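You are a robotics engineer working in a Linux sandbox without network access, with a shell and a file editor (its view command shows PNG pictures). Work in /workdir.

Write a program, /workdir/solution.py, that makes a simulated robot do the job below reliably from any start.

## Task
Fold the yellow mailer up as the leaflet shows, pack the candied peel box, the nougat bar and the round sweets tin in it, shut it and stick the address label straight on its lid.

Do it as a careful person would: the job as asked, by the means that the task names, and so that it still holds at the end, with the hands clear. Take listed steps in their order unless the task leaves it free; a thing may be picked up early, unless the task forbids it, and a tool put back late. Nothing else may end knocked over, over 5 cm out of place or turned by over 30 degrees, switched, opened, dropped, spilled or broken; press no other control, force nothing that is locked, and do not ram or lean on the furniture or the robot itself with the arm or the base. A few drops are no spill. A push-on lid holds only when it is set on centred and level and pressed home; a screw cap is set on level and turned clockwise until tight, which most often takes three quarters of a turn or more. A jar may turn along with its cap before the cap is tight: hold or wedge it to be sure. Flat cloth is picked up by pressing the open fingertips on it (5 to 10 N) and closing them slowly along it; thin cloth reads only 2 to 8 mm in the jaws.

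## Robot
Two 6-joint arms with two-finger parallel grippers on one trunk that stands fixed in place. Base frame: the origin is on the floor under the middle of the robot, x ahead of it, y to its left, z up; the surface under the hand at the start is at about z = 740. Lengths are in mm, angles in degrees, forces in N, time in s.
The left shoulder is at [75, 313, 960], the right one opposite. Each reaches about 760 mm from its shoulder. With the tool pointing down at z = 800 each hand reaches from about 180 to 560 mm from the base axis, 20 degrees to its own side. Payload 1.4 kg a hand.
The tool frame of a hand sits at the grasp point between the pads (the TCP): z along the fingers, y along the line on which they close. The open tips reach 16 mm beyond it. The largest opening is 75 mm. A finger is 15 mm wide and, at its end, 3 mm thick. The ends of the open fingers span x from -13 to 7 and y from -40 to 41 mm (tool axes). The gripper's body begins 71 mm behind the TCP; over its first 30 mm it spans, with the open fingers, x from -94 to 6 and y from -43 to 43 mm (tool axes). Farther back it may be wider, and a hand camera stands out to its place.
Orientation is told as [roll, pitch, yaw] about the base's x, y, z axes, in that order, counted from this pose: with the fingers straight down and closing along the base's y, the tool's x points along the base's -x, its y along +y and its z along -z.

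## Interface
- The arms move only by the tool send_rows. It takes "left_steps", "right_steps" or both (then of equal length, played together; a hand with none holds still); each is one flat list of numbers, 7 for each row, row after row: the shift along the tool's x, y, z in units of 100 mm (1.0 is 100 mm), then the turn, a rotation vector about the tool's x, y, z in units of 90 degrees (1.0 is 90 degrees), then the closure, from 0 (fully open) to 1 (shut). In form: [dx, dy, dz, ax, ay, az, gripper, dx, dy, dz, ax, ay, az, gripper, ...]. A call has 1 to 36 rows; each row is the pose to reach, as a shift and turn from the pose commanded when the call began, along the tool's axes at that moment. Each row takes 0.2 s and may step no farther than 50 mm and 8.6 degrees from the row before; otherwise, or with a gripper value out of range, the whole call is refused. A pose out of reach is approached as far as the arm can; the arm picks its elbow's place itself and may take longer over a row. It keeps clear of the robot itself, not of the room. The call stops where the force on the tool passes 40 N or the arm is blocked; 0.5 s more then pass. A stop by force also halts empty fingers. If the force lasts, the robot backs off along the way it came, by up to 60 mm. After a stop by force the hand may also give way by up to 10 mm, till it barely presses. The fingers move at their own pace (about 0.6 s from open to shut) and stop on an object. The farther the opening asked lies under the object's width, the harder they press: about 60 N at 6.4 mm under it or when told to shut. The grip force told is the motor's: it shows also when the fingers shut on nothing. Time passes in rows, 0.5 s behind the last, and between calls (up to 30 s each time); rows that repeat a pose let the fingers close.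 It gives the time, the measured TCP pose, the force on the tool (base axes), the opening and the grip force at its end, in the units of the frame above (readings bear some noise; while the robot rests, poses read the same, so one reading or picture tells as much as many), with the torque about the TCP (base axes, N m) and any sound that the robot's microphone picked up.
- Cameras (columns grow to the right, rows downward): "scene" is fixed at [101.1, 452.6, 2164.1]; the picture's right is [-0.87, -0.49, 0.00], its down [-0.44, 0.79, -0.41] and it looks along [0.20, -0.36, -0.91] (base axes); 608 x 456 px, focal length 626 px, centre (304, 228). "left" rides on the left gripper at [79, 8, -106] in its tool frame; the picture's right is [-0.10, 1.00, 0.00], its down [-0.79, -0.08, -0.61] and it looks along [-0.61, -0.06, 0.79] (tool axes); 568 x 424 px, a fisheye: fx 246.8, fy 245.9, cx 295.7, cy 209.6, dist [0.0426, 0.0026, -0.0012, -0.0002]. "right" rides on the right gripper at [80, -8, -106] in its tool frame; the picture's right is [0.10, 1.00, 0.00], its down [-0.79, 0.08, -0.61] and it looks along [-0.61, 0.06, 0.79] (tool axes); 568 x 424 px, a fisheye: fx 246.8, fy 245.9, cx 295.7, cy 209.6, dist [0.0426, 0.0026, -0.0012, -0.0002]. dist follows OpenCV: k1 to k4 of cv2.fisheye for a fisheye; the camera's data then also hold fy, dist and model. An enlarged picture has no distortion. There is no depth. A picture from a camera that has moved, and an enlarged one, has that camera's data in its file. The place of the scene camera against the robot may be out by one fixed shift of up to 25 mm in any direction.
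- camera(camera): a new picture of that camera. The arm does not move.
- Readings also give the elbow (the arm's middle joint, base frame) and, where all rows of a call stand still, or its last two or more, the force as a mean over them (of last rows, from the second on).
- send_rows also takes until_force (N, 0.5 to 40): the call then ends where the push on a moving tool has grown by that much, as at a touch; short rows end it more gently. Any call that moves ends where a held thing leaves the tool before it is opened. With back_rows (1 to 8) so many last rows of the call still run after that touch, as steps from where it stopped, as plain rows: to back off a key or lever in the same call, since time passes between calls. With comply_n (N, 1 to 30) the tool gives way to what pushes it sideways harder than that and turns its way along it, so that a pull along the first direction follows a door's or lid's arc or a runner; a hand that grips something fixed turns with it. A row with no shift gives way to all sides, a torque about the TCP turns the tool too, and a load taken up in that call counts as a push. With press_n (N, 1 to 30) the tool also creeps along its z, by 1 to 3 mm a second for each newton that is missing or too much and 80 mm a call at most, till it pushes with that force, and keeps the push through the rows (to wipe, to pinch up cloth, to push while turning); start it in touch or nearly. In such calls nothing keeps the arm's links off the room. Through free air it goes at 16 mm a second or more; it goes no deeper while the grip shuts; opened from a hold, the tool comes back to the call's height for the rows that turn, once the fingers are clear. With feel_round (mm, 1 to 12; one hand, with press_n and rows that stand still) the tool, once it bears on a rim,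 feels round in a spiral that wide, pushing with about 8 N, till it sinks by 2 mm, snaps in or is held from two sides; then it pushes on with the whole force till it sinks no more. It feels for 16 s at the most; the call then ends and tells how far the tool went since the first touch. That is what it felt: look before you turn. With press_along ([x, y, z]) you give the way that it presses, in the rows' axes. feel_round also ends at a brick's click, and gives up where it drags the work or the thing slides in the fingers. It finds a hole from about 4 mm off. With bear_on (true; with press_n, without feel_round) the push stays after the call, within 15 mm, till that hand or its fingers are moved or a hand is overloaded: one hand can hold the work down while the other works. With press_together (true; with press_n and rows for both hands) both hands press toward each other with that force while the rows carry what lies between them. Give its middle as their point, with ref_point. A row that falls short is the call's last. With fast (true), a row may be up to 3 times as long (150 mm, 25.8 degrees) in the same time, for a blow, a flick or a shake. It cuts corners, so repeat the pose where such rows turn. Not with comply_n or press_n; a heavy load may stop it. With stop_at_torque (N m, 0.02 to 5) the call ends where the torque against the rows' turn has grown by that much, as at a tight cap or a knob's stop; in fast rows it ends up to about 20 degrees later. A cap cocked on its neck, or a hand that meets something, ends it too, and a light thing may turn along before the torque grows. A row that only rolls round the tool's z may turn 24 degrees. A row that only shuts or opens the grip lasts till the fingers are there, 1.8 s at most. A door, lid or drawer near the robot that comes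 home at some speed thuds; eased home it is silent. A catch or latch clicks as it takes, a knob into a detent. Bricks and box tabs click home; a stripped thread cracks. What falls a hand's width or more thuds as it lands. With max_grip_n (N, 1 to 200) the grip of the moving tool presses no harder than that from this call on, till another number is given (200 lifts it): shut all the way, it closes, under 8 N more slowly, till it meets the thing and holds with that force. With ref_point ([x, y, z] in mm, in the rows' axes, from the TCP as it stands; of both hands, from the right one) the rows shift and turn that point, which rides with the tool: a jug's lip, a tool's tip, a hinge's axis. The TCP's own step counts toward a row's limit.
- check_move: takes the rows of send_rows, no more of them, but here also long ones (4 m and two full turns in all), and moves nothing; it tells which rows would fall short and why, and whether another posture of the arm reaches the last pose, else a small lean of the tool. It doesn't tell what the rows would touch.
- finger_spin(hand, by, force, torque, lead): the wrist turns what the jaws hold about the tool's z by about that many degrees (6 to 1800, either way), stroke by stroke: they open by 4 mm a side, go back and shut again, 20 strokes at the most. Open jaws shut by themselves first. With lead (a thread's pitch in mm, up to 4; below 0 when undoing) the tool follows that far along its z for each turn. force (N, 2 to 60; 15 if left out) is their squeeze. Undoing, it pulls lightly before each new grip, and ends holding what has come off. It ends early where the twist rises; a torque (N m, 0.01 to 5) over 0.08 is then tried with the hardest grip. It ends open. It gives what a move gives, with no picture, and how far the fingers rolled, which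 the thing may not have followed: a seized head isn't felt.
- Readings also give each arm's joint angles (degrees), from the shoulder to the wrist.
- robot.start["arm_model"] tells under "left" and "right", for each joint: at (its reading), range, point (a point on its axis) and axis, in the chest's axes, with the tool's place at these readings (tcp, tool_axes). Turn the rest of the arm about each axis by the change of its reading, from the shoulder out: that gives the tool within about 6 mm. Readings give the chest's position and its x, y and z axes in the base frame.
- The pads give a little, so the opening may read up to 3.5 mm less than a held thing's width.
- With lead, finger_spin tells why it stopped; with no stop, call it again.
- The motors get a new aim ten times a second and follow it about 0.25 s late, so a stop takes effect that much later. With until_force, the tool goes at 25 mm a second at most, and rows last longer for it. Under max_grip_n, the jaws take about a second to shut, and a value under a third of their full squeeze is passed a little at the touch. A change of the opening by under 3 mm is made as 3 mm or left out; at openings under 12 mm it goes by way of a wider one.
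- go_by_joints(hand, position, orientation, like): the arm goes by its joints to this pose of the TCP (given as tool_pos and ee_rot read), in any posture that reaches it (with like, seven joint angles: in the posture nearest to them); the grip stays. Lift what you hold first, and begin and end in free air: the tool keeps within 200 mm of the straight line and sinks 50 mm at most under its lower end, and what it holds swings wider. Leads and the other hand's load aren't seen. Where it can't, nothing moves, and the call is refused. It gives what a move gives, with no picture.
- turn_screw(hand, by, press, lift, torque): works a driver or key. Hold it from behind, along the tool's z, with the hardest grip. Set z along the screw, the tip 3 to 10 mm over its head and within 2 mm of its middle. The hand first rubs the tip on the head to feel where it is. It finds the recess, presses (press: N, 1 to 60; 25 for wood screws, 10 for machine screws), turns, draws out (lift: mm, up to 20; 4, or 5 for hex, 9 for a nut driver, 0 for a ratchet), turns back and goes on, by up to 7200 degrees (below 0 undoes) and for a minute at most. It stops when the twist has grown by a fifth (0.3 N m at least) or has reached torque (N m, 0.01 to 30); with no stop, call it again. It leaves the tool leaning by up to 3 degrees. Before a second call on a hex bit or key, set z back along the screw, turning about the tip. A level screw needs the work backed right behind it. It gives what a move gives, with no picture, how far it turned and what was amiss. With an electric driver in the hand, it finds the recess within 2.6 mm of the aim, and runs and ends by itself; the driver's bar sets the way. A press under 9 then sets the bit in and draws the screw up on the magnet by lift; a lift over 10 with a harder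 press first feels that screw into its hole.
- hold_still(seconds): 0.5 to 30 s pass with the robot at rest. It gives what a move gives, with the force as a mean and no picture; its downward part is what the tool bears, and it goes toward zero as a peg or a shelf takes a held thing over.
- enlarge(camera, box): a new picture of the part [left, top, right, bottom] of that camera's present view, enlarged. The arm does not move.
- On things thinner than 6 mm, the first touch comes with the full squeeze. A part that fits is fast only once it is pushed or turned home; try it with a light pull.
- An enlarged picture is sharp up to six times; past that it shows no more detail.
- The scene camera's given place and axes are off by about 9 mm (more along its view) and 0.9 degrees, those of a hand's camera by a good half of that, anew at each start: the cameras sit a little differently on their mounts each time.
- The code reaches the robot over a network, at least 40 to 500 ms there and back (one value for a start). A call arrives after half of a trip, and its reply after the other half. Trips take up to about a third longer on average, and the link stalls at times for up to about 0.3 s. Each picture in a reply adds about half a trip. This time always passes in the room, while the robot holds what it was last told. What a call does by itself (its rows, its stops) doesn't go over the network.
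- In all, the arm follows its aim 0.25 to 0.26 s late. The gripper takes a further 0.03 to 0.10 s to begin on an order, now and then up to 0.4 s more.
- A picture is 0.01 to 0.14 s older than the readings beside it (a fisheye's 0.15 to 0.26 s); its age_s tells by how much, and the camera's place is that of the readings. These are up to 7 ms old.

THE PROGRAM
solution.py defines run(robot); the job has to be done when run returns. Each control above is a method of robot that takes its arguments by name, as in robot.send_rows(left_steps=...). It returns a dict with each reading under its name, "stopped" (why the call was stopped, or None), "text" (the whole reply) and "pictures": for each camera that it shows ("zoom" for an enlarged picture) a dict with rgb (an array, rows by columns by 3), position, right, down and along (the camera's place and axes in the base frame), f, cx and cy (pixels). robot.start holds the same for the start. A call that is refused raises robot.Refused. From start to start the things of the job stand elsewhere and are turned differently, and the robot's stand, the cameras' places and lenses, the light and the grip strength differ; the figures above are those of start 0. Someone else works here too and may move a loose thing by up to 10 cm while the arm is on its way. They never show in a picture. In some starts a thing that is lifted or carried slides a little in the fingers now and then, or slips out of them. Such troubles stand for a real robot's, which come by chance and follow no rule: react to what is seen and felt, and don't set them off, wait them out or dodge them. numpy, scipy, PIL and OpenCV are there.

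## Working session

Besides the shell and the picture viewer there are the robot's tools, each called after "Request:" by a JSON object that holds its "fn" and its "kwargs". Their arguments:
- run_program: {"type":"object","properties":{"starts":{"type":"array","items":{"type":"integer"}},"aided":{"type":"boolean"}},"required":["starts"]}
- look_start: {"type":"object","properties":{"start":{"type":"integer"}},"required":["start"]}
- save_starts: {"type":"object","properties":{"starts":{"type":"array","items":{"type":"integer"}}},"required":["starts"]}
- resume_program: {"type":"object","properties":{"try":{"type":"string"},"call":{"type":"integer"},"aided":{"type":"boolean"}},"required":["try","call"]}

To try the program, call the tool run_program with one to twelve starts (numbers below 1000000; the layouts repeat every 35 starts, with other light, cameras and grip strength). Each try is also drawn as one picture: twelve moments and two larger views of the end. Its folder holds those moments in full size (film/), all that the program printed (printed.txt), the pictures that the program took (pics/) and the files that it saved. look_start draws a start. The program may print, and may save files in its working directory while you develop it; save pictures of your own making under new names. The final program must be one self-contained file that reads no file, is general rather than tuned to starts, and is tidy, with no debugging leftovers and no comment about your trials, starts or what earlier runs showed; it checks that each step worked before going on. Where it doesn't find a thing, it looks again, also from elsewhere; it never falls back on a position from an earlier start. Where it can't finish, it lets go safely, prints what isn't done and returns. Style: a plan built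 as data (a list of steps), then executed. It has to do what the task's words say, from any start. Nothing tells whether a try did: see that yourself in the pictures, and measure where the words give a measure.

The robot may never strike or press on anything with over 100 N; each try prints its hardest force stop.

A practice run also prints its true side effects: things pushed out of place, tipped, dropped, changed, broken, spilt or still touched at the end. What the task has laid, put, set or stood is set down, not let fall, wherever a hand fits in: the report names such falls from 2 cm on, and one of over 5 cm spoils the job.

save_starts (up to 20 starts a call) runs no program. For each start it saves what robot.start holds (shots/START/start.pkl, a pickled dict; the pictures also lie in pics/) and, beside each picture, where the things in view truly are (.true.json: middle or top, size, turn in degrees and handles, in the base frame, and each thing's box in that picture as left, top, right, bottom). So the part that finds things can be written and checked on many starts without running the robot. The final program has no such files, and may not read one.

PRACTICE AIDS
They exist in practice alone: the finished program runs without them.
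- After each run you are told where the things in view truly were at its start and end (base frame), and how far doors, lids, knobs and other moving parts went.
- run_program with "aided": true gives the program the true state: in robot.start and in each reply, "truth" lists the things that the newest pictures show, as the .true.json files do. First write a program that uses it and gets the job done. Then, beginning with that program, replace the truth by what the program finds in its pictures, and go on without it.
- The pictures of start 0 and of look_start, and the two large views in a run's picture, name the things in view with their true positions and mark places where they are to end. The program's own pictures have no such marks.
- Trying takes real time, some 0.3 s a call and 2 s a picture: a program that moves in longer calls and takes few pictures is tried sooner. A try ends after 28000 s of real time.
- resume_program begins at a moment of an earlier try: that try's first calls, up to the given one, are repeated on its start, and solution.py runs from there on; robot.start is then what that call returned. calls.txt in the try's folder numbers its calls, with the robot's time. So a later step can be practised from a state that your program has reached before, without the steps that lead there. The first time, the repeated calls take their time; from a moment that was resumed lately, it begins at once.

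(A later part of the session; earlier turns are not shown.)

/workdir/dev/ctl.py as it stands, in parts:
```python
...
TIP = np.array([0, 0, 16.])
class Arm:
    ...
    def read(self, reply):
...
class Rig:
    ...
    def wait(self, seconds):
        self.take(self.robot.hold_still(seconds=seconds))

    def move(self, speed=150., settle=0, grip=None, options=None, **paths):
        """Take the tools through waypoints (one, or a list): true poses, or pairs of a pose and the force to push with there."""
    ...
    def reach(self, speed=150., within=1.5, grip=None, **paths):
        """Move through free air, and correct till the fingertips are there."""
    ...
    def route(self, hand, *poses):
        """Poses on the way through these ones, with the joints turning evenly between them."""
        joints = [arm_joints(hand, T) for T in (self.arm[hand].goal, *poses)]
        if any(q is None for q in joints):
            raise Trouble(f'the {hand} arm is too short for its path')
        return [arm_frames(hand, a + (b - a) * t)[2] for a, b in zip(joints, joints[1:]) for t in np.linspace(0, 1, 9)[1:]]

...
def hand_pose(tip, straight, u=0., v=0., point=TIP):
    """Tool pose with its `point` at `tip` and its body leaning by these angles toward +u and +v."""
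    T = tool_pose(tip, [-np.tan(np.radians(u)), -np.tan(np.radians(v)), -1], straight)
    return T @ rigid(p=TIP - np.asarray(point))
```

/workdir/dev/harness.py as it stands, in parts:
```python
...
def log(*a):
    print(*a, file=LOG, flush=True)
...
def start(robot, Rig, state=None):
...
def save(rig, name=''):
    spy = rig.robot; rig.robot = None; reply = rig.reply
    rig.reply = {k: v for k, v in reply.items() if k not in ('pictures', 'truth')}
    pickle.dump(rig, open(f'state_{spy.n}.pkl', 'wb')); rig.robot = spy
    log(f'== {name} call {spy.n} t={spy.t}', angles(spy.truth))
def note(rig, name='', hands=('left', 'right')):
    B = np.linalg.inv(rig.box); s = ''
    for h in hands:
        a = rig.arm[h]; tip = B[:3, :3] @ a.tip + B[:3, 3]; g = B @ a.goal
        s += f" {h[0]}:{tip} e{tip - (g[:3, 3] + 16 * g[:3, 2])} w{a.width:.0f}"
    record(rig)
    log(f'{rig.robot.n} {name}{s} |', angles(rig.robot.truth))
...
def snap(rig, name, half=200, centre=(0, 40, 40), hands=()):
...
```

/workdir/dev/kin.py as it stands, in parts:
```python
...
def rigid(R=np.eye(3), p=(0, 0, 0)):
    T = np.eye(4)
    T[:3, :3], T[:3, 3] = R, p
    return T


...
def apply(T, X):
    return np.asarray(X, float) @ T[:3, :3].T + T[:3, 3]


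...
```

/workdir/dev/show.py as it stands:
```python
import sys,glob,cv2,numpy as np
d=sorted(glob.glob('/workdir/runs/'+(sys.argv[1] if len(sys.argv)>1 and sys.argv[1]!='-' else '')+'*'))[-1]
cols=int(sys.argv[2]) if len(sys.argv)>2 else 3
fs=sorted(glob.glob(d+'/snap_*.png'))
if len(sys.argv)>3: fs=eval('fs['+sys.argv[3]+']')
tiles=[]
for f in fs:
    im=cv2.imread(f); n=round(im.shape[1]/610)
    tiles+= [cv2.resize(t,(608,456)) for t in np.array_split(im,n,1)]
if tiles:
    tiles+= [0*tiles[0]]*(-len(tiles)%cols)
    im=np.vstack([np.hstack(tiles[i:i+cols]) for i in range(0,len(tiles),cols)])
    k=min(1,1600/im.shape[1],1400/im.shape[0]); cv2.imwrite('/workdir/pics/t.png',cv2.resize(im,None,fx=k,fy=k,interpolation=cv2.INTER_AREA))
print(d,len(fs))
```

```bash
cd /workdir && cat $(ls -d runs/* | tail -1)/log.txt; python3 dev/show.py - 2
```

```text
39 over l:[-211.3    1.5   22.3] e[ 0.   1.5 -0.5] w75 r:[14.9 -2.1 22.7] e[-0.2 -2.1 -0.8] w75 | box=[435.0, -54.0, 741.0],-87.0,t0
== hold call 40 t=86.7 box=[435.0, -54.0, 741.0],-87.0,t0
41 pad down l:[-211.8    1.7    6.9] e[-0.4  1.7 -0.9] w75 | box=[435.0, -54.0, 741.0],-87.0,t0
42 push l:[-201.1    0.6    7.7] e[ 1.2  0.6 -0.1] w75 | box=[435.0, -54.0, 741.0],-87.0,t0
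44 pad l:[-201.1    0.6    7.7] e[ 1.2  0.6 -0.1] w75 r:[17.7 -4.   2.8] e[ 2.6 -4.  -2.6] w75 | box=[435.0, -54.0, 741.0],-87.0,t0
45 z2 l:[-201.2    0.9    8.6] e[ 1.1  0.9 -1.2] w75 | box=[435.0, -54.0, 741.0],-87.0,t0
46 z4 l:[-201.2    1.     8.9] e[ 1.1  1.  -2.9] w75 | box=[435.0, -54.0, 741.0],-87.0,t0
47 z6 l:[-201.2    1.     9. ] e[ 1.   1.  -4.8] w75 | box=[435.0, -54.0, 741.0],-87.0,t0
48 z9 l:[-201.     1.1   11.9] e[ 1.1  1.1 -4.9] w75 | box=[435.0, -54.0, 741.0],-87.0,t0 lO=1.1
49 z12 l:[-201.1    1.1   14.6] e[ 0.8  1.1 -5.2] w75 | box=[435.0, -54.0, 741.0],-87.0,t0 lI=0.4 lO=1.7 lT=0.5
50 z16 l:[-200.9    0.9   19. ] e[ 0.6  0.9 -4.8] w75 | box=[435.0, -54.0, 741.0],-87.0,t0 lI=1.5 lO=2.2 lT=1.7
51 z22 l:[-200.5    1.2   23.8] e[ 0.2  1.2 -6. ] w75 | box=[435.0, -54.0, 741.0],-87.0,t0 lI=2.6 lO=3.1 lT=2.8
52 z30 l:[-199.5    1.2   31.1] e[-0.2  1.2 -6.7] w75 | box=[435.0, -54.0, 741.0],-87.0,t0 lI=4.8 lO=3.6 lT=5.1
54 up l:[-199.5    1.2   31.1] e[-0.2  1.2 -6.7] w75 r:[17.8 -4.1  2.8] e[ 2.7 -4.1 -2.6] w75 | box=[435.0, -54.0, 741.0],-87.0,t0 lI=4.8 lO=3.6 lT=5.1
== up call 54 t=100.7 box=[435.0, -54.0, 741.0],-87.0,t0 lI=4.8 lO=3.6 lT=5.1
/workdir/runs/013_start14 2
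```

View /workdir/pics/t.png

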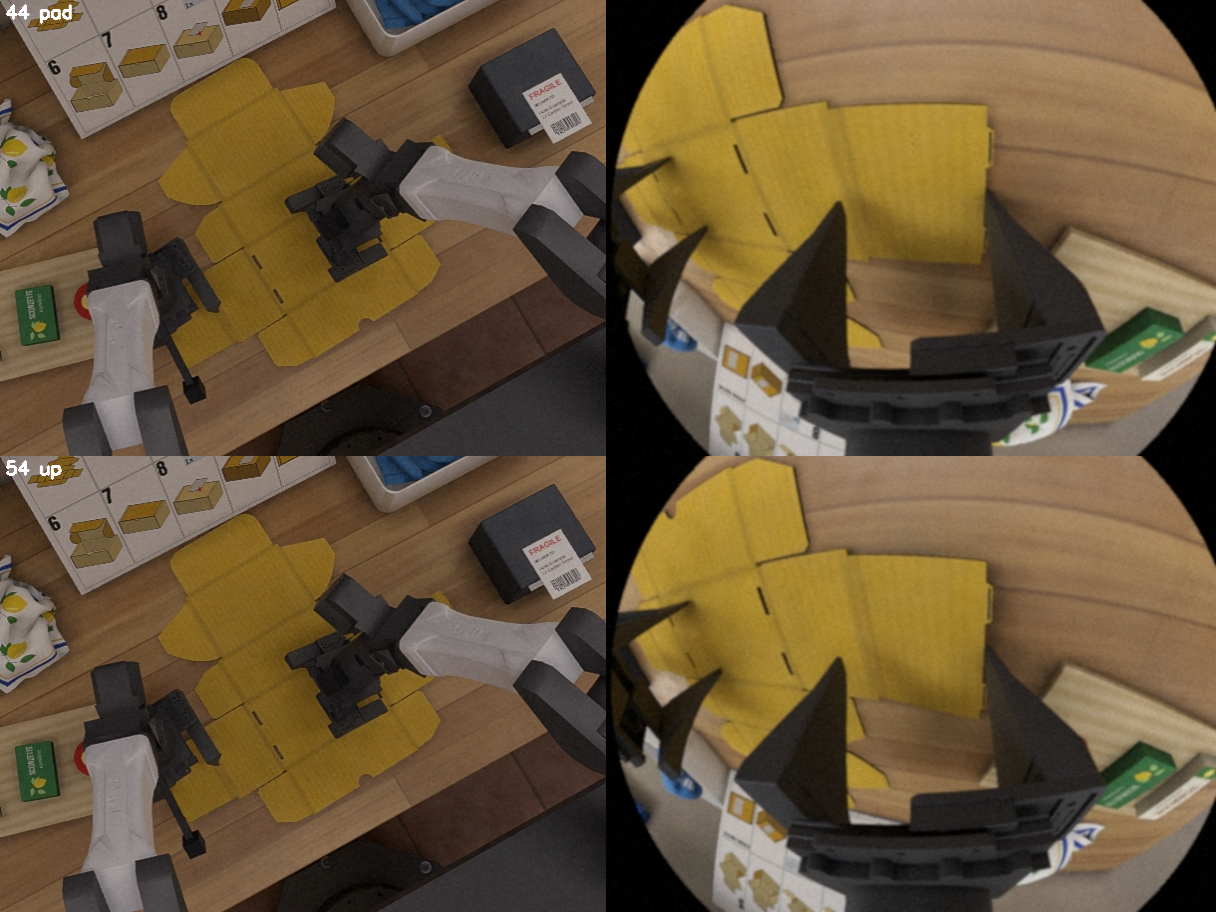

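```bash
cd /workdir
cat > solution.py <<'E'
import sys; sys.path.insert(0,'/workdir/dev')
from ctl import *
from harness import *
def run(robot):
    rig=start(robot,Rig,('013',54))
    try:
        B=rig.box; W=lambda f: B[:3,:3]@np.array(f,float)
        def F(u,z,lean=-12,w=75):
            T=hand_pose([u,0,z],[0,-1,0],lean,0)
            s=-np.sign(T[0,1])
            return B@T@rigid(p=[0,-s*w/2,0])
        for u,z,N,lean in ((-230,45,4,-25),(-220,60,3,-35),(-205,75,2.5,-45)):
            rig.move(30,1,left=(F(u,z,lean),W([N,0,0]))); note(rig,f'z{z}',['left'])
        snap(rig,'up',hands=['left'],half=260)
        rig.move(40,1,left=F(-250,70,-45)); note(rig,'off',['left'])
        rig.wait(3); note(rig,'3s',['left'])
        snap(rig,'off',hands=['left'],half=260); save(rig)
        G=lambda u,z: B@hand_pose([u,0,z],[0,-1,0],-50,0)
        rig.move(60,0,left=[G(-255,30)],grip={'left':1})
        rig.move(60,0,left=[G(-245,8)]); note(rig,'under',['left'])
        for path in ([(-200,8),(-185,25)],[(-170,40),(-150,45)],[(-125,45),(-105,45)],[(-88,45)],[(-70,45)]):
            rig.move(50,1,left=[G(*p) for p in path]); note(rig,f'{path[-1]}',['left'])
            u,z=path[-1]
            rig.move(60,1,left=[G(u-45,max(z-35,8))]); note(rig,'   off',['left'])
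            if u==-105: snap(rig,'off',hands=['left'],half=260)
        rig.wait(10); snap(rig,'off',hands=['left'],half=260); save(rig)
    except Exception:
        log(traceback.format_exc())
E
```

```text
(no output)
```

Request:
{"fn": "resume_program", "kwargs": {"try": "013_start14", "call": 54, "aided": true}}

```text
start 14: the program ran to its end; ended at 159 s after 26 calls; force stops 0; side effects: parcel is still touched; picture: runs/014_start14/film.png
truly, at the start (base frame, mm): yellow mailer middle [435.0, -54.0, 741.0], turned -87.0 degrees; candied peel box middle [536.0, 330.0, 757.0], turned -19.0 degrees; yellow mailer inside top [439.0, -54.0, 743.0], turned -87.0 degrees; nougat bar middle [556.0, 408.0, 757.0], turned -12.0 degrees; round sweets tin middle [516.0, 253.0, 757.0], turned -15.0 degrees; address label middle [438.0, -421.0, 815.0], turned -90.0 degrees; yellow mailer right front ear middle [352.0, -168.0, 741.0], turned to -0.0 degrees (shut 90.0, open 0.0); yellow mailer front wall middle [345.0, -59.0, 741.0], turned to 0.0 degrees (shut 90.0, open 0.0); yellow mailer right outer wall middle [442.0, -179.0, 741.0], turned to -0.0 degrees (shut 90.0, open 0.0); yellow mailer right wall top middle [444.0, -219.0, 741.0], turned to 0.0 degrees (shut 90.0, open 0.0); yellow mailer left front ear middle [340.0, 50.0, 741.0], turned to -0.0 degrees (shut 90.0, open 0.0); yellow mailer right inner wall middle [446.0, -258.0, 741.0], turned to 0.0 degrees (shut 90.0, open 0.0); yellow mailer right back ear middle [530.0, -158.0, 741.0], turned to 0.0 degrees (shut 90.0, open 0.0); yellow mailer back wall middle [525.0, -49.0, 741.0], turned to -0.0 degrees (shut 90.0, open 0.0); yellow mailer left outer wall middle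 [428.0, 70.0, 741.0], turned to -0.0 degrees (shut 90.0, open 0.0); yellow mailer left wall top middle [426.0, 110.0, 741.0], turned to 0.0 degrees (shut 90.0, open 0.0)
truly, at the end (base frame, mm): yellow mailer middle [438.0, -70.0, 741.0], turned -88.0 degrees; candied peel box middle [536.0, 330.0, 757.0], turned -19.0 degrees; yellow mailer inside top [442.0, -70.0, 743.0], turned -88.0 degrees; nougat bar middle [556.0, 408.0, 757.0], turned -12.0 degrees; round sweets tin middle [516.0, 253.0, 757.0], turned -15.0 degrees; address label middle [438.0, -421.0, 815.0], turned -90.0 degrees; yellow mailer left outer wall middle [433.0, 55.0, 741.0], turned to -0.0 degrees (shut 90.0, open 0.0); yellow mailer left wall top middle [432.0, 95.0, 742.0], turned to 6.6 degrees (shut 90.0, open 0.0); yellow mailer left inner wall middle [431.0, 134.0, 746.0], turned to -0.8 degrees (shut 90.0, open 0.0); yellow mailer front wall middle [348.0, -73.0, 742.0], turned to 0.0 degrees (shut 90.0, open 0.0); yellow mailer back wall middle [529.0, -67.0, 741.0], turned to -0.0 degrees (shut 90.0, open 0.0); yellow mailer left front ear middle [345.0, 36.0, 742.0], turned to 0.0 degrees (shut 90.0, open 0.0); yellow mailer left back ear middle [523.0, 42.0, 742.0], turned to 0.1 degrees (shut 90.0, open 0.0); yellow mailer right outer wall middle [442.0, -195.0, 742.0], turned to 0.0 degrees (shut 90.0, open 0.0); yellow mailer right front ear middle [353.0, -182.0, 742.0], turned to 0.0 degrees (shut 90.0, open 0.0); yellow mailer right back ear middle [531.0, -176.0, 742.0], turned to 0.0 degrees (shut 90.0, open 0.0)
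truly, parts that move: yellow mailer right front ear turns from 90 (shut) to 0 (open) degrees: -0 at the start, -0 to -0 on the way, 0 at the end; yellow mailer front wall turns from 90 (shut) to 0 (open) degrees: 0 at the start, 0 to 0 on the way, 0 at the end; yellow mailer right outer wall turns from 90 (shut) to 0 (open) degrees: -0 at the start, -0 to -0 on the way, 0 at the end; yellow mailer right wall top turns from 90 (shut) to 0 (open) degrees: 0 at the start, 0 to 0 on the way, -0 at the end; yellow mailer left front ear turns from 90 (shut) to 0 (open) degrees: -0 at the start, -0 to -0 on the way, 0 at the end; yellow mailer right inner wall turns from 90 (shut) to 0 (open) degrees: 0 at the start, 0 to 0 on the way, 0 at the end; yellow mailer right back ear turns from 90 (shut) to 0 (open) degrees: 0 at the start, 0 to 0 on the way, 0 at the end; yellow mailer back wall turns from 90 (shut) to 0 (open) degrees: -0 at the start, -0 to -0 on the way, -0 at the end
```

```bash
cd /workdir && cat $(ls -d runs/* | tail -1)/log.txt; python3 dev/show.py - 2
```

```text
55 z45 l:[-195.7    0.7   57.8] e[ 0.3  0.7 -3.1] w75 | box=[435.0, -54.0, 741.0],-87.0,t0 lI=9.2 lO=6.9 lT=9.6
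56 z60 l:[-192.2    0.9   76.6] e[-2.9  0.9 -4.9] w75 | box=[435.0, -54.0, 741.0],-87.0,t0 lI=13 lO=9.2 lT=13
57 z75 l:[-174.3    2.5  101.8] e[4.2 2.5 0.3] w75 | box=[435.0, -54.0, 741.0],-87.0,t0 lI=-1.7 lT=5.8
59 up l:[-174.3    2.5  101.8] e[4.2 2.5 0.3] w75 r:[17.7 -4.1  3. ] e[ 2.6 -4.1 -2.5] w75 | box=[435.0, -54.0, 741.0],-87.0,t0 lI=-1.7 lT=5.8
60 off l:[-221.9    0.9   97.8] e[1.6 0.9 1.2] w75 | box=[435.0, -54.0, 741.0],-87.0,t0 lI=-1.7 lT=5.8
61 3s l:[-222.     0.8   97.7] e[1.5 0.8 1.1] w75 | box=[435.0, -54.0, 741.0],-87.0,t0 lI=-1.7 lT=5.8
63 off l:[-222.     0.8   97.7] e[1.5 0.8 1.1] w75 r:[17.7 -4.1  3. ] e[ 2.6 -4.1 -2.5] w75 | box=[435.0, -54.0, 741.0],-87.0,t0 lI=-1.7 lT=5.8
==  call 63 t=116.0 box=[435.0, -54.0, 741.0],-87.0,t0 lI=-1.7 lT=5.8
65 under l:[-247.9    1.5    7.7] e[-2.9  1.5 -0.3] w0 | box=[435.0, -54.0, 741.0],-87.0,t0 lI=-1.7 lT=5.8
66 (-185, 25) l:[-221.7    7.9    2.5] e[-36.7   7.9 -22.5] w0 | box=[438.0, -70.0, 741.0],-88.0,t0 lI=-3.5 lT=3.2
67    off l:[-229.9    2.1    7.5] e[ 0.1  2.1 -0.5] w0 | box=[438.0, -70.0, 741.0],-88.0,t0 lI=-1.1 lT=6.3
68 (-150, 45) l:[-149.7    1.4   41.2] e[ 0.3  1.4 -3.8] w0 | box=[438.0, -70.0, 741.0],-88.0,t0 lI=-0.8 lT=6.6
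69    off l:[-194.6    1.2   10.6] e[0.4 1.2 0.6] w0 | box=[438.0, -70.0, 741.0],-88.0,t0 lI=-0.8 lT=6.6
70 (-105, 45) l:[-105.5    1.    43.6] e[-0.5  1.  -1.4] w0 | box=[438.0, -70.0, 741.0],-88.0,t0 lI=-0.8 lT=6.6
71    off l:[-150.6    2.1   10.5] e[-0.6  2.1  0.5] w0 | box=[438.0, -70.0, 741.0],-88.0,t0 lI=-0.8 lT=6.6
73 off l:[-150.6    2.1   10.5] e[-0.6  2.1  0.5] w0 r:[27.8 -2.8  2.7] e[12.7 -2.8 -2.7] w75 | box=[438.0, -70.0, 741.0],-88.0,t0 lI=-0.8 lT=6.6
74 (-88, 45) l:[-89.5  -0.7  42.3] e[-1.5 -0.7 -2.7] w0 | box=[438.0, -70.0, 741.0],-88.0,t0 lI=-0.8 lT=6.6
75    off l:[-132.6    3.6   11.5] e[0.4 3.6 1.5] w0 | box=[438.0, -70.0, 741.0],-88.0,t0 lI=-0.8 lT=6.6
76 (-70, 45) l:[-71.3  -0.1  41.9] e[-1.3 -0.1 -3.1] w0 | box=[438.0, -70.0, 741.0],-88.0,t0 lI=-0.8 lT=6.6
77    off l:[-115.     4.    11.6] e[-0.   4.   1.6] w0 | box=[438.0, -70.0, 741.0],-88.0,t0 lI=-0.8 lT=6.6
80 off l:[-114.9    3.9   11.5] e[0.1 3.9 1.5] w0 r:[27.7 -2.8  2.7] e[12.6 -2.8 -2.7] w75 | box=[438.0, -70.0, 741.0],-88.0,t0 lI=-0.8 lT=6.6
==  call 80 t=157.4 box=[438.0, -70.0, 741.0],-88.0,t0 lI=-0.8 lT=6.6
/workdir/runs/014_start14 4
```

View /workdir/pics/t.png

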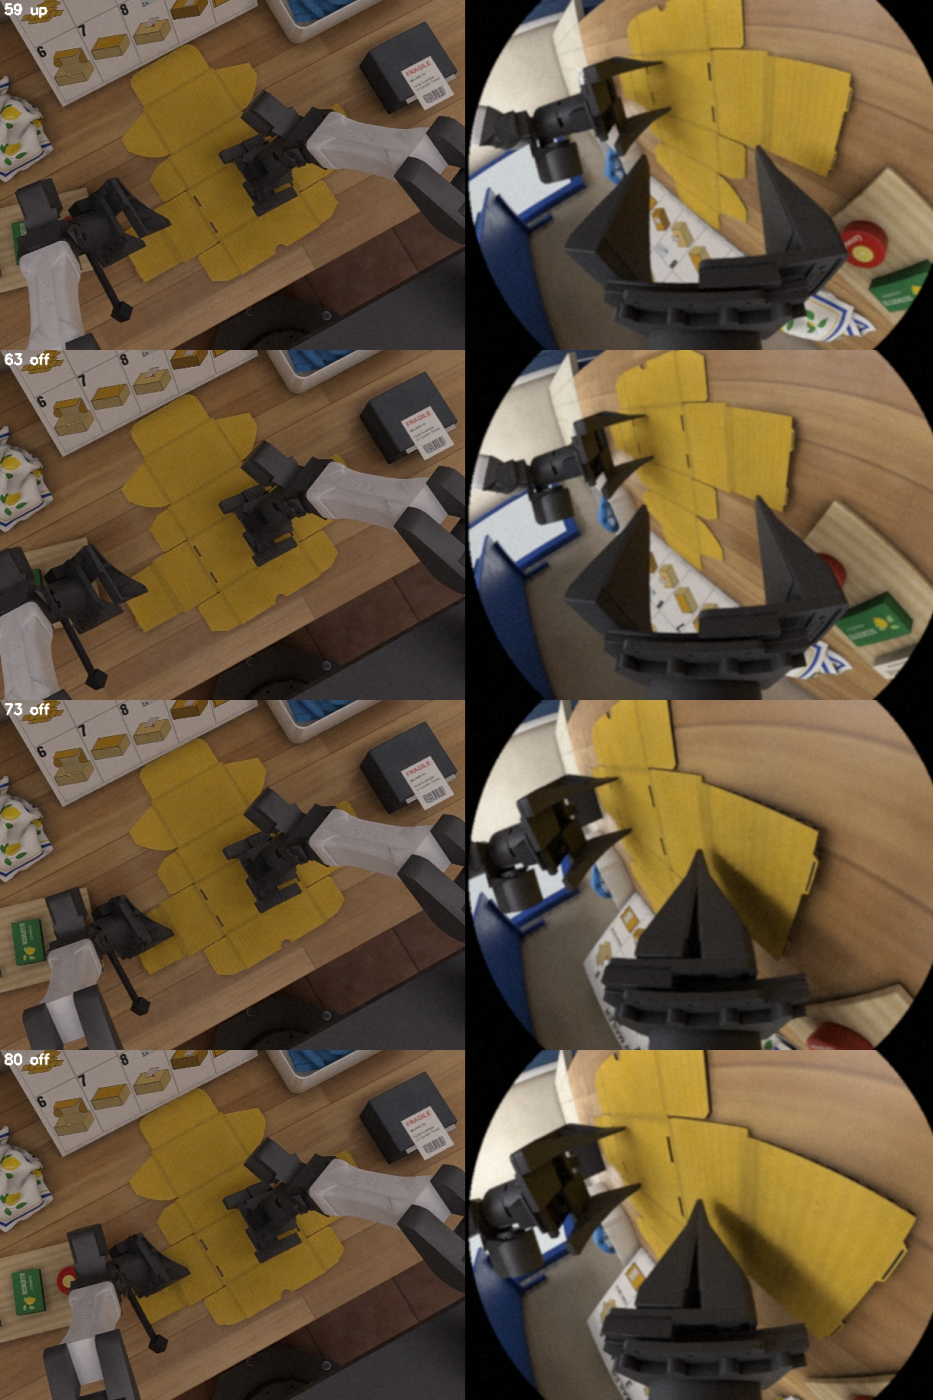

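```bash
cd /workdir
cat > solution.py <<'E'
import sys; sys.path.insert(0,'/workdir/dev')
from ctl import *
from harness import *
def run(robot):
    rig=start(robot,Rig,('007',35))
    try:
        B=rig.box; W=lambda f: B[:3,:3]@np.array(f,float)
        hold=lambda z: B@hand_pose([30,70,z],[-1,0,0],-35,0,(6,0,16))
        w=35
        def F(v,z,lv=-15,lu=15):
            T=hand_pose([0,0,0],[1,0,0],lu,lv); s=-np.sign(T[1,1])
            return B@hand_pose([40,v,z],[1,0,0],lu,lv,(6,s*w/2,16))
        rig.reach(left=rig.route('left',hold(100),hold(20)),right=rig.route('right',F(-136,100),F(-136,15)),grip={'left':0,'right':1-w/75}); note(rig,'over')
        rig.move(40,1,left=[hold(2),(hold(2),W([0,0,-20]))],right=[F(-136,0),(F(-136,0),W([0,0,-3]))]); note(rig,'hold')
        N=5
        rig.move(30,1,right=[(F(-127,0),W([0,0,-2])),(F(-127,0),W([0,N,-2]))]); note(rig,'push',['right'])
        snap(rig,'edge',hands=['right']); save(rig,'edge')
        def arc(t,Ft):
            c,s=np.cos(np.radians(t)),np.sin(np.radians(t))
            return (F(-54-73*c,73*s,-15+min(t/2,15)),W([0,N*c+Ft*s,-N*s+Ft*c]))
        for t in (3,6,10,15,22,30,40,50,60):
            rig.move(40,0,right=arc(t,min(t/10,1.5))); note(rig,f't{t}',['right'])
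            if np.linalg.norm(rig.arm['right'].tip-apply(rig.arm['right'].goal,TIP))>15: break
        snap(rig,'up',hands=['right']); save(rig,'up')
        rig.move(40,2,right=F(-115,100,0)); note(rig,'off')
        rig.wait(3); snap(rig,'rest',hands=['right']); save(rig,'rest')
    except Exception:
        log(traceback.format_exc())
E
```

```text
(no output)
```

Request:
{"fn": "resume_program", "kwargs": {"try": "007_start14", "call": 35, "aided": true}}

```text
start 14: the program ran to its end; ended at 105 s after 18 calls; force stops 0; side effects: parcel is still touched; parcel back is still touched; picture: runs/015_start14/film.png
truly, at the start (base frame, mm): yellow mailer middle [435.0, -54.0, 741.0], turned -87.0 degrees; candied peel box middle [536.0, 330.0, 757.0], turned -19.0 degrees; yellow mailer inside top [439.0, -54.0, 743.0], turned -87.0 degrees; nougat bar middle [556.0, 408.0, 757.0], turned -12.0 degrees; round sweets tin middle [516.0, 253.0, 757.0], turned -15.0 degrees; address label middle [438.0, -421.0, 815.0], turned -90.0 degrees; yellow mailer right front ear middle [352.0, -168.0, 741.0], turned to -0.0 degrees (shut 90.0, open 0.0); yellow mailer front wall middle [345.0, -59.0, 741.0], turned to 0.0 degrees (shut 90.0, open 0.0); yellow mailer right outer wall middle [442.0, -179.0, 741.0], turned to -0.0 degrees (shut 90.0, open 0.0); yellow mailer right wall top middle [444.0, -219.0, 741.0], turned to 0.0 degrees (shut 90.0, open 0.0); yellow mailer left front ear middle [340.0, 50.0, 741.0], turned to -0.0 degrees (shut 90.0, open 0.0); yellow mailer right inner wall middle [446.0, -258.0, 741.0], turned to 0.0 degrees (shut 90.0, open 0.0); yellow mailer right back ear middle [530.0, -158.0, 741.0], turned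 to 0.0 degrees (shut 90.0, open 0.0); yellow mailer back wall middle [525.0, -49.0, 741.0], turned to -0.0 degrees (shut 90.0, open 0.0); yellow mailer left outer wall middle [428.0, 70.0, 741.0], turned to -0.0 degrees (shut 90.0, open 0.0); yellow mailer left wall top middle [426.0, 110.0, 741.0], turned to 0.0 degrees (shut 90.0, open 0.0)
truly, at the end (base frame, mm): yellow mailer middle [435.0, -54.0, 741.0], turned -87.0 degrees; candied peel box middle [536.0, 330.0, 757.0], turned -19.0 degrees; yellow mailer inside top [439.0, -54.0, 743.0], turned -87.0 degrees; nougat bar middle [556.0, 408.0, 757.0], turned -12.0 degrees; round sweets tin middle [516.0, 253.0, 757.0], turned -15.0 degrees; address label middle [438.0, -421.0, 815.0], turned -90.0 degrees; yellow mailer back wall middle [525.0, -49.0, 741.0], turned to -0.0 degrees (shut 90.0, open 0.0); yellow mailer right back ear middle [530.0, -158.0, 742.0], turned to 0.0 degrees (shut 90.0, open 0.0); yellow mailer lid middle [614.0, -45.0, 741.0], turned to 0.0 degrees (shut 90.0, open 0.0); yellow mailer front wall middle [345.0, -59.0, 742.0], turned to 0.5 degrees (shut 90.0, open 0.0); yellow mailer right outer wall middle [442.0, -179.0, 741.0], turned to 0.0 degrees (shut 90.0, open 0.0); yellow mailer right front ear middle [352.0, -168.0, 742.0], turned to 0.0 degrees (shut 90.0, open 0.0); yellow mailer left back ear middle [518.0, 59.0, 742.0], turned to 0.0 degrees (shut 90.0, open 0.0); yellow mailer right lid wing middle [619.0, -148.0, 742.0], turned to 0.0 degrees (shut 90.0, open 0.0); yellow mailer right wall top middle [444.0, -219.0, 742.0], turned to -0.0 degrees (shut 90.0, open 0.0); yellow mailer left outer wall middle [428.0, 70.0, 742.0], turned to -0.0 degrees (shut 90.0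, open 0.0)
truly, parts that move: yellow mailer right front ear turns from 90 (shut) to 0 (open) degrees: -0 at the start, -0 to -0 on the way, 0 at the end; yellow mailer front wall turns from 90 (shut) to 0 (open) degrees: 0 at the start, 0 to 2.9 on the way, 0.5 at the end; yellow mailer right outer wall turns from 90 (shut) to 0 (open) degrees: -0 at the start, -0 to -0 on the way, 0 at the end; yellow mailer right wall top turns from 90 (shut) to 0 (open) degrees: 0 at the start, 0 to 0 on the way, -0 at the end; yellow mailer left front ear turns from 90 (shut) to 0 (open) degrees: -0 at the start, -0 to -0 on the way, -0 at the end; yellow mailer right inner wall turns from 90 (shut) to 0 (open) degrees: 0 at the start, 0 to 0 on the way, 0 at the end; yellow mailer right back ear turns from 90 (shut) to 0 (open) degrees: 0 at the start, 0 to 0 on the way, 0 at the end; yellow mailer back wall turns from 90 (shut) to 0 (open) degrees: -0 at the start, -0 to -0 on the way, -0 at the end
```

```bash
cd /workdir && cat $(ls -d runs/* | tail -1)/log.txt; python3 dev/show.py - 2
```

```text
39 over l:[33.2 69.1 21.6] e[-1.8 -0.9 -1.8] w75 r:[  36.4 -121.5   19.6] e[ 2.2 -2.  -1.3] w35 | box=[435.0, -54.0, 741.0],-87.0,t0
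40 hold l:[26.8 64.2 -3.4] e[-8.1 -5.8 -8.9] w75 r:[  34.9 -122.2    8. ] e[ 0.7 -2.7  2. ] w35 | box=[435.0, -54.0, 741.0],-87.0,t0
41 push r:[  34.7 -108.3    8.9] e[0.5 2.1 2.9] w36 | box=[435.0, -54.0, 741.0],-87.0,t0
43 edge l:[26.8 64.2 -3.5] e[-8.1 -5.8 -9. ] w75 r:[  34.7 -108.3    8.9] e[0.5 2.1 2.9] w36 | box=[435.0, -54.0, 741.0],-87.0,t0
== edge call 43 t=90.1 box=[435.0, -54.0, 741.0],-87.0,t0
44 t3 r:[  35.  -107.6    9.5] e[0.9 2.7 0.2] w36 | F=0.4 box=[435.0, -54.0, 741.0],-87.0,t0
45 t6 r:[  35.2 -106.6   13. ] e[1.  3.2 0.3] w36 | F=2.9 box=[435.0, -54.0, 742.0],-87.0,t0
46 t10 r:[ 32.  -96.5  21.8] e[-2.2 12.4  4.6] w35 | F=0.5 box=[435.0, -54.0, 741.0],-87.0,t0
47 t15 r:[ 19.8 -64.2  44.2] e[-14.4  43.1  21.5] w35 | F=0.5 box=[435.0, -54.0, 741.0],-87.0,t0
49 up l:[26.7 64.3 -3.5] e[-8.3 -5.7 -9. ] w75 r:[ 19.8 -64.2  44.2] e[-14.4  43.1  21.5] w35 | F=0.5 box=[435.0, -54.0, 741.0],-87.0,t0
== up call 49 t=95.7 F=0.5 box=[435.0, -54.0, 741.0],-87.0,t0
50 off l:[26.7 64.3 -3.5] e[-8.3 -5.7 -9. ] w75 r:[ 34.8 -99.  101.4] e[ 0.6 -1.5 -0.1] w35 | F=0.5 box=[435.0, -54.0, 741.0],-87.0,t0
53 rest l:[26.7 64.3 -3.5] e[-8.3 -5.7 -9. ] w75 r:[ 34.9 -99.2 101.8] e[ 0.7 -1.7  0.3] w35 | F=0.5 box=[435.0, -54.0, 741.0],-87.0,t0
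== rest call 53 t=104.0 F=0.5 box=[435.0, -54.0, 741.0],-87.0,t0
/workdir/runs/015_start14 3
```

```bash
cd /workdir && cat > solution.py <<'E'
import sys; sys.path.insert(0,'/workdir/dev')
from ctl import *
from harness import *
def run(robot):
    rig=start(robot,Rig,('007',35))
    try:
        B=rig.box; W=lambda f: B[:3,:3]@np.array(f,float)
        hold=lambda z: B@hand_pose([25,30,z],[-1,0,0],-38,0,(6,0,16))
        w=35
        def F(v,z,lv=-10,lu=15):
            T=hand_pose([0,0,0],[1,0,0],lu,lv); s=-np.sign(T[1,1])
            return B@hand_pose([45,v,z],[1,0,0],lu,lv,(6,s*w/2,16))
        rig.reach(left=rig.route('left',hold(100),hold(20)),right=rig.route('right',F(-136,100),F(-136,15)),grip={'left':0,'right':1-w/75}); note(rig,'over')
        rig.move(40,1,left=[hold(2),(hold(2),W([0,0,-25]))]); save(rig,'hold')
        for N,top in ((8,30),(8,50),(11,50)):
            rig.move(40,0,right=[F(-134,0),(F(-134,0),W([0,0,-5]))]); note(rig,'down',['right'])
            rig.move(30,0,right=[(F(-127,0),W([0,0,-5])),(F(-127,0),W([0,N,-5]))]); note(rig,'push',['right'])
            def arc(t,Ft):
                c,s=np.cos(np.radians(t)),np.sin(np.radians(t))
                return (F(-54-73*c,73*s,-10+min(t/3,10)),W([0,N*c+Ft*s,-N*s+Ft*c]))
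            rig.move(50,0,right=[arc(t,min(t/10,1.5)) for t in range(0,top+1,5)]); note(rig,f't{top}',['right'])
            ok=np.linalg.norm(rig.arm['right'].tip-apply(rig.arm['right'].goal,TIP))<15
            rig.move(80,0,right=[arc(top,0)[0],F(-125,80,0),F(-140,60)]); note(rig,'off')
            if ok: break
            rig.reach(right=F(-136,15))
        snap(rig,'rest',hands=['right']); save(rig,'rest')
    except Exception:
        log(traceback.format_exc())
E
```

```text
(no output)
```

Request:
{"fn": "resume_program", "kwargs": {"try": "007_start14", "call": 35, "aided": true}}

```text
start 14: the program ran to its end; ended at 97 s after 11 calls; force stops 0; side effects: parcel is still touched; parcel back is still touched; picture: runs/016_start14/film.png
truly, at the start (base frame, mm): yellow mailer middle [435.0, -54.0, 741.0], turned -87.0 degrees; candied peel box middle [536.0, 330.0, 757.0], turned -19.0 degrees; yellow mailer inside top [439.0, -54.0, 743.0], turned -87.0 degrees; nougat bar middle [556.0, 408.0, 757.0], turned -12.0 degrees; round sweets tin middle [516.0, 253.0, 757.0], turned -15.0 degrees; address label middle [438.0, -421.0, 815.0], turned -90.0 degrees; yellow mailer right front ear middle [352.0, -168.0, 741.0], turned to -0.0 degrees (shut 90.0, open 0.0); yellow mailer front wall middle [345.0, -59.0, 741.0], turned to 0.0 degrees (shut 90.0, open 0.0); yellow mailer right outer wall middle [442.0, -179.0, 741.0], turned to -0.0 degrees (shut 90.0, open 0.0); yellow mailer right wall top middle [444.0, -219.0, 741.0], turned to 0.0 degrees (shut 90.0, open 0.0); yellow mailer left front ear middle [340.0, 50.0, 741.0], turned to -0.0 degrees (shut 90.0, open 0.0); yellow mailer right inner wall middle [446.0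, -258.0, 741.0], turned to 0.0 degrees (shut 90.0, open 0.0); yellow mailer right back ear middle [530.0, -158.0, 741.0], turned to 0.0 degrees (shut 90.0, open 0.0); yellow mailer back wall middle [525.0, -49.0, 741.0], turned to -0.0 degrees (shut 90.0, open 0.0); yellow mailer left outer wall middle [428.0, 70.0, 741.0], turned to -0.0 degrees (shut 90.0, open 0.0); yellow mailer left wall top middle [426.0, 110.0, 741.0], turned to 0.0 degrees (shut 90.0, open 0.0)
truly, at the end (base frame, mm): yellow mailer middle [435.0, -54.0, 741.0], turned -87.0 degrees; candied peel box middle [536.0, 330.0, 757.0], turned -19.0 degrees; yellow mailer inside top [439.0, -54.0, 743.0], turned -87.0 degrees; nougat bar middle [556.0, 408.0, 757.0], turned -12.0 degrees; round sweets tin middle [516.0, 253.0, 757.0], turned -15.0 degrees; address label middle [438.0, -421.0, 815.0], turned -90.0 degrees; yellow mailer back wall middle [526.0, -49.0, 741.0], turned to -0.0 degrees (shut 90.0, open 0.0); yellow mailer front wall middle [345.0, -59.0, 742.0], turned to 0.0 degrees (shut 90.0, open 0.0); yellow mailer right front ear middle [352.0, -168.0, 742.0], turned to 0.0 degrees (shut 90.0, open 0.0); yellow mailer right back ear middle [530.0, -158.0, 742.0], turned to 0.0 degrees (shut 90.0, open 0.0); yellow mailer right outer wall middle [442.0, -179.0, 742.0], turned to 0.0 degrees (shut 90.0, open 0.0); yellow mailer left back ear middle [518.0, 59.0, 742.0], turned to 0.0 degrees (shut 90.0, open 0.0); yellow mailer left outer wall middle [428.0, 70.0, 742.0], turned to 0.0 degrees (shut 90.0, open 0.0); yellow mailer right wall top middle [444.0, -219.0, 742.0], turned to -0.0 degrees (shut 90.0, open 0.0); yellow mailer lid middle [614.0, -44.0, 742.0], turned to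 0.0 degrees (shut 90.0, open 0.0); yellow mailer left front ear middle [340.0, 50.0, 742.0], turned to 0.0 degrees (shut 90.0, open 0.0)
truly, parts that move: yellow mailer right front ear turns from 90 (shut) to 0 (open) degrees: -0 at the start, -0 to -0 on the way, 0 at the end; yellow mailer front wall turns from 90 (shut) to 0 (open) degrees: 0 at the start, 0 to 0 on the way, 0 at the end; yellow mailer right outer wall turns from 90 (shut) to 0 (open) degrees: -0 at the start, -0 to -0 on the way, 0 at the end; yellow mailer right wall top turns from 90 (shut) to 0 (open) degrees: 0 at the start, 0 to 0 on the way, -0 at the end; yellow mailer left front ear turns from 90 (shut) to 0 (open) degrees: -0 at the start, -0 to -0 on the way, 0 at the end; yellow mailer right inner wall turns from 90 (shut) to 0 (open) degrees: 0 at the start, 0 to 0 on the way, 0 at the end; yellow mailer right back ear turns from 90 (shut) to 0 (open) degrees: 0 at the start, 0 to 0 on the way, 0 at the end; yellow mailer back wall turns from 90 (shut) to 0 (open) degrees: -0 at the start, -0 to -0 on the way, -0 at the end
```

```bash
cd /workdir && cat $(ls -d runs/* | tail -1)/log.txt; python3 dev/show.py - 2
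```

```text
39 over l:[28.6 29.  21. ] e[-1.1 -1.  -2.6] w75 r:[  39.  -119.7   18.3] e[-0.2 -0.7 -1.2] w35 | box=[435.0, -54.0, 741.0],-87.0,t0
== hold call 40 t=88.1 box=[435.0, -54.0, 741.0],-87.0,t0
41 down r:[  40.7 -120.3    5.8] e[ 1.6 -3.2  1.2] w35 | box=[435.0, -54.0, 741.0],-87.0,t0
42 push r:[  40.8 -106.8    7.2] e[1.6 3.2 2.6] w36 | box=[435.0, -54.0, 741.0],-87.0,t0
   !43 send_rows None ['right hand out of reach, approached as far as the arm can: row 5 (row 5: the arm would meet the other arm; short by 3.0 mm and 4.0 degrees)']
43 t30 r:[ 27.7 -58.5  41.9] e[ 0. -0.  0.] w35 | box=[435.0, -54.0, 741.0],-87.0,t0
44 off l:[21.4 22.3 -8.4] e[ -8.4  -7.7 -14.1] w74 r:[  44.5 -120.1   62.9] e[ 5.3  3.  -1.7] w35 | box=[435.0, -54.0, 741.0],-87.0,t0
46 rest l:[21.4 22.3 -8.4] e[ -8.4  -7.7 -14.1] w74 r:[  44.5 -120.1   62.9] e[ 5.3  3.  -1.7] w35 | box=[435.0, -54.0, 741.0],-87.0,t0
== rest call 46 t=95.9 box=[435.0, -54.0, 741.0],-87.0,t0
/workdir/runs/016_start14 1
```

```bash
cd /workdir && cat > solution.py <<'E'
import sys; sys.path.insert(0,'/workdir/dev')
from ctl import *
from harness import *
def run(robot):
    rig=start(robot,Rig,('013',54))
    try:
        B=rig.box; W=lambda f: B[:3,:3]@np.array(f,float)
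        def F(u,z,lean=-12,w=75):
            T=hand_pose([u,0,z],[0,-1,0],lean,0)
            s=-np.sign(T[0,1])
            return B@T@rigid(p=[0,-s*w/2,0])
        for u,z,N,lean in ((-230,40,5,-8),(-222,55,5,-3),(-210,65,5,3),(-197,73,5,10),(-185,78,5,15)):
            f=np.array([-125-u,0,-z]); f=N*f/np.linalg.norm(f)
            rig.move(40,0,left=(F(u,z,lean),W(f))); note(rig,f'z{z}',['left'])
            if np.linalg.norm(rig.arm['left'].tip-apply(rig.arm['left'].goal,TIP))>15: break
        snap(rig,'up',hands=['left'],half=260)
        rig.move(40,1,left=[F(u,z,lean),F(u-25,z+20,0)]); note(rig,'off',['left'])
        rig.wait(3); note(rig,'3s',['left'])
        snap(rig,'off',hands=['left'],half=260); save(rig)
    except Exception:
        log(traceback.format_exc())
E
```

```text
(no output)
```

Request:
{"fn": "resume_program", "kwargs": {"try": "013_start14", "call": 54, "aided": true}}

```text
start 14: the program ran to its end; ended at 113 s after 8 calls; force stops 0; side effects: parcel is still touched; picture: runs/017_start14/film.png
truly, at the start (base frame, mm): yellow mailer middle [435.0, -54.0, 741.0], turned -87.0 degrees; candied peel box middle [536.0, 330.0, 757.0], turned -19.0 degrees; yellow mailer inside top [439.0, -54.0, 743.0], turned -87.0 degrees; nougat bar middle [556.0, 408.0, 757.0], turned -12.0 degrees; round sweets tin middle [516.0, 253.0, 757.0], turned -15.0 degrees; address label middle [438.0, -421.0, 815.0], turned -90.0 degrees; yellow mailer right front ear middle [352.0, -168.0, 741.0], turned to -0.0 degrees (shut 90.0, open 0.0); yellow mailer front wall middle [345.0, -59.0, 741.0], turned to 0.0 degrees (shut 90.0, open 0.0); yellow mailer right outer wall middle [442.0, -179.0, 741.0], turned to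 -0.0 degrees (shut 90.0, open 0.0); yellow mailer right wall top middle [444.0, -219.0, 741.0], turned to 0.0 degrees (shut 90.0, open 0.0); yellow mailer left front ear middle [340.0, 50.0, 741.0], turned to -0.0 degrees (shut 90.0, open 0.0); yellow mailer right inner wall middle [446.0, -258.0, 741.0], turned to 0.0 degrees (shut 90.0, open 0.0); yellow mailer right back ear middle [530.0, -158.0, 741.0], turned to 0.0 degrees (shut 90.0, open 0.0); yellow mailer back wall middle [525.0, -49.0, 741.0], turned to -0.0 degrees (shut 90.0, open 0.0); yellow mailer left outer wall middle [428.0, 70.0, 741.0], turned to -0.0 degrees (shut 90.0, open 0.0); yellow mailer left wall top middle [426.0, 110.0, 741.0], turned to 0.0 degrees (shut 90.0, open 0.0)
truly, at the end (base frame, mm): yellow mailer middle [435.0, -54.0, 741.0], turned -87.0 degrees; candied peel box middle [536.0, 330.0, 757.0], turned -19.0 degrees; yellow mailer inside top [439.0, -54.0, 743.0], turned -87.0 degrees; nougat bar middle [556.0, 408.0, 757.0], turned -12.0 degrees; round sweets tin middle [516.0, 253.0, 757.0], turned -15.0 degrees; address label middle [438.0, -421.0, 815.0], turned -90.0 degrees; yellow mailer left inner wall middle [424.0, 149.0, 742.0], turned to -0.6 degrees (shut 90.0, open 0.0); yellow mailer front wall middle [345.0, -59.0, 741.0], turned to 0.0 degrees (shut 90.0, open 0.0); yellow mailer left wall top middle [426.0, 110.0, 742.0], turned to -0.5 degrees (shut 90.0, open 0.0); yellow mailer back wall middle [525.0, -49.0, 741.0], turned to 0.0 degrees (shut 90.0, open 0.0); yellow mailer right outer wall middle [442.0, -179.0, 741.0], turned to 0.0 degrees (shut 90.0, open 0.0); yellow mailer left outer wall middle [428.0, 70.0, 742.0], turned to 0.6 degrees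 (shut 90.0, open 0.0); yellow mailer right front ear middle [352.0, -168.0, 741.0], turned to 0.0 degrees (shut 90.0, open 0.0); yellow mailer right back ear middle [530.0, -158.0, 741.0], turned to 0.0 degrees (shut 90.0, open 0.0); yellow mailer right wall top middle [444.0, -219.0, 741.0], turned to -0.0 degrees (shut 90.0, open 0.0); yellow mailer left front ear middle [340.0, 50.0, 742.0], turned to 0.0 degrees (shut 90.0, open 0.0)
truly, parts that move: yellow mailer right front ear turns from 90 (shut) to 0 (open) degrees: -0 at the start, -0 to -0 on the way, 0 at the end; yellow mailer front wall turns from 90 (shut) to 0 (open) degrees: 0 at the start, 0 to 0 on the way, 0 at the end; yellow mailer right outer wall turns from 90 (shut) to 0 (open) degrees: -0 at the start, -0 to -0 on the way, 0 at the end; yellow mailer right wall top turns from 90 (shut) to 0 (open) degrees: 0 at the start, 0 to 0 on the way, -0 at the end; yellow mailer left front ear turns from 90 (shut) to 0 (open) degrees: -0 at the start, -0 to -0 on the way, 0 at the end; yellow mailer right inner wall turns from 90 (shut) to 0 (open) degrees: 0 at the start, 0 to 0 on the way, 0 at the end; yellow mailer right back ear turns from 90 (shut) to 0 (open) degrees: 0 at the start, 0 to 0 on the way, 0 at the end; yellow mailer back wall turns from 90 (shut) to 0 (open) degrees: -0 at the start, -0 to -0 on the way, 0 at the end
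```

```bash
cd /workdir && cat $(ls -d runs/* | tail -1)/log.txt; python3 dev/show.py - 2
```

```text
55 z40 l:[-194.5    0.9   40.3] e[-1.7  0.9 -4.9] w75 | box=[435.0, -54.0, 741.0],-87.0,t0 lI=10 lO=3.5 lT=10
56 z55 l:[-166.2    3.5   56.3] e[18.4  3.5 -0.7] w75 | box=[435.0, -54.0, 741.0],-87.0,t0 lI=-0.6 lO=0.6 lT=-0.5
58 up l:[-166.2    3.5   56.3] e[18.4  3.5 -0.7] w75 r:[17.7 -4.2  3. ] e[ 2.6 -4.2 -2.5] w75 | box=[435.0, -54.0, 741.0],-87.0,t0 lI=-0.6 lO=0.6 lT=-0.5
59 off l:[-210.    -3.5   70.3] e[-0.5 -3.5 -4.7] w75 | box=[435.0, -54.0, 741.0],-87.0,t0 lI=-0.6 lO=0.6 lT=-0.5
60 3s l:[-210.6   -3.1   70.6] e[-1.1 -3.1 -4.4] w75 | box=[435.0, -54.0, 741.0],-87.0,t0 lI=-0.6 lO=0.6 lT=-0.5
62 off l:[-210.6   -3.1   70.6] e[-1.1 -3.1 -4.4] w75 r:[17.7 -4.2  3. ] e[ 2.6 -4.2 -2.5] w75 | box=[435.0, -54.0, 741.0],-87.0,t0 lI=-0.6 lO=0.6 lT=-0.5
==  call 62 t=112.1 box=[435.0, -54.0, 741.0],-87.0,t0 lI=-0.6 lO=0.6 lT=-0.5
/workdir/runs/017_start14 2
```

```bash
cd /workdir
cat > solution.py <<'E'
import sys; sys.path.insert(0,'/workdir/dev')
from ctl import *
from harness import *
def run(robot):
    rig=start(robot,Rig,('014',63))
    try:
        B=rig.box; W=lambda f: B[:3,:3]@np.array(f,float)
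        def F(u,z,lean=-50,w=40):
            T=hand_pose([u,0,z],[0,-1,0],lean,0)
            s=-np.sign(T[0,1])
            return B@T@rigid(p=[0,-s*w/2,0])
        rig.reach(left=F(-250,12),grip={'left':1-40/75})
        rig.move(30,0,left=[F(-250,2),(F(-250,2),W([0,0,-2]))]); note(rig,'down',['left'])
        rig.move(30,0,left=[(F(-228,2),W([1,0,-2]))]); note(rig,'under',['left'])
        snap(rig,'under',hands=['left'],half=260); save(rig)
        rig.move(40,0,left=[F(-222,12)],grip={'left':1-40/75}); note(rig,'lift',['left'])
        for path in ([(-200,25)],[(-185,35)],[(-165,45)],[(-140,45)],[(-120,45)],[(-100,45)],[(-80,45)]):
            rig.move(50,1,left=[F(*p) for p in path],grip={'left':0}); note(rig,f'{path[-1]}',['left'])
        snap(rig,'up',hands=['left'],half=260); save(rig)
    except Exception:
        log(traceback.format_exc())
E
python3 - <<'E'
s=open('/workdir/solution.py').read()
a=s.index("        rig.move(40,0,left=[F(-222,12)]"); b=s.index("    except")
s=s[:a]+"""        rig.move(40,0,left=[F(-222,12)]); note(rig,'lift',['left'])
        rig.move(40,0,left=[F(-215,25)]); note(rig,'lift',['left'])
        snap(rig,'up',hands=['left'],half=260); save(rig)
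"""+s[b:]
open('/workdir/solution.py','w').write(s)
E
```

```text
(no output)
```

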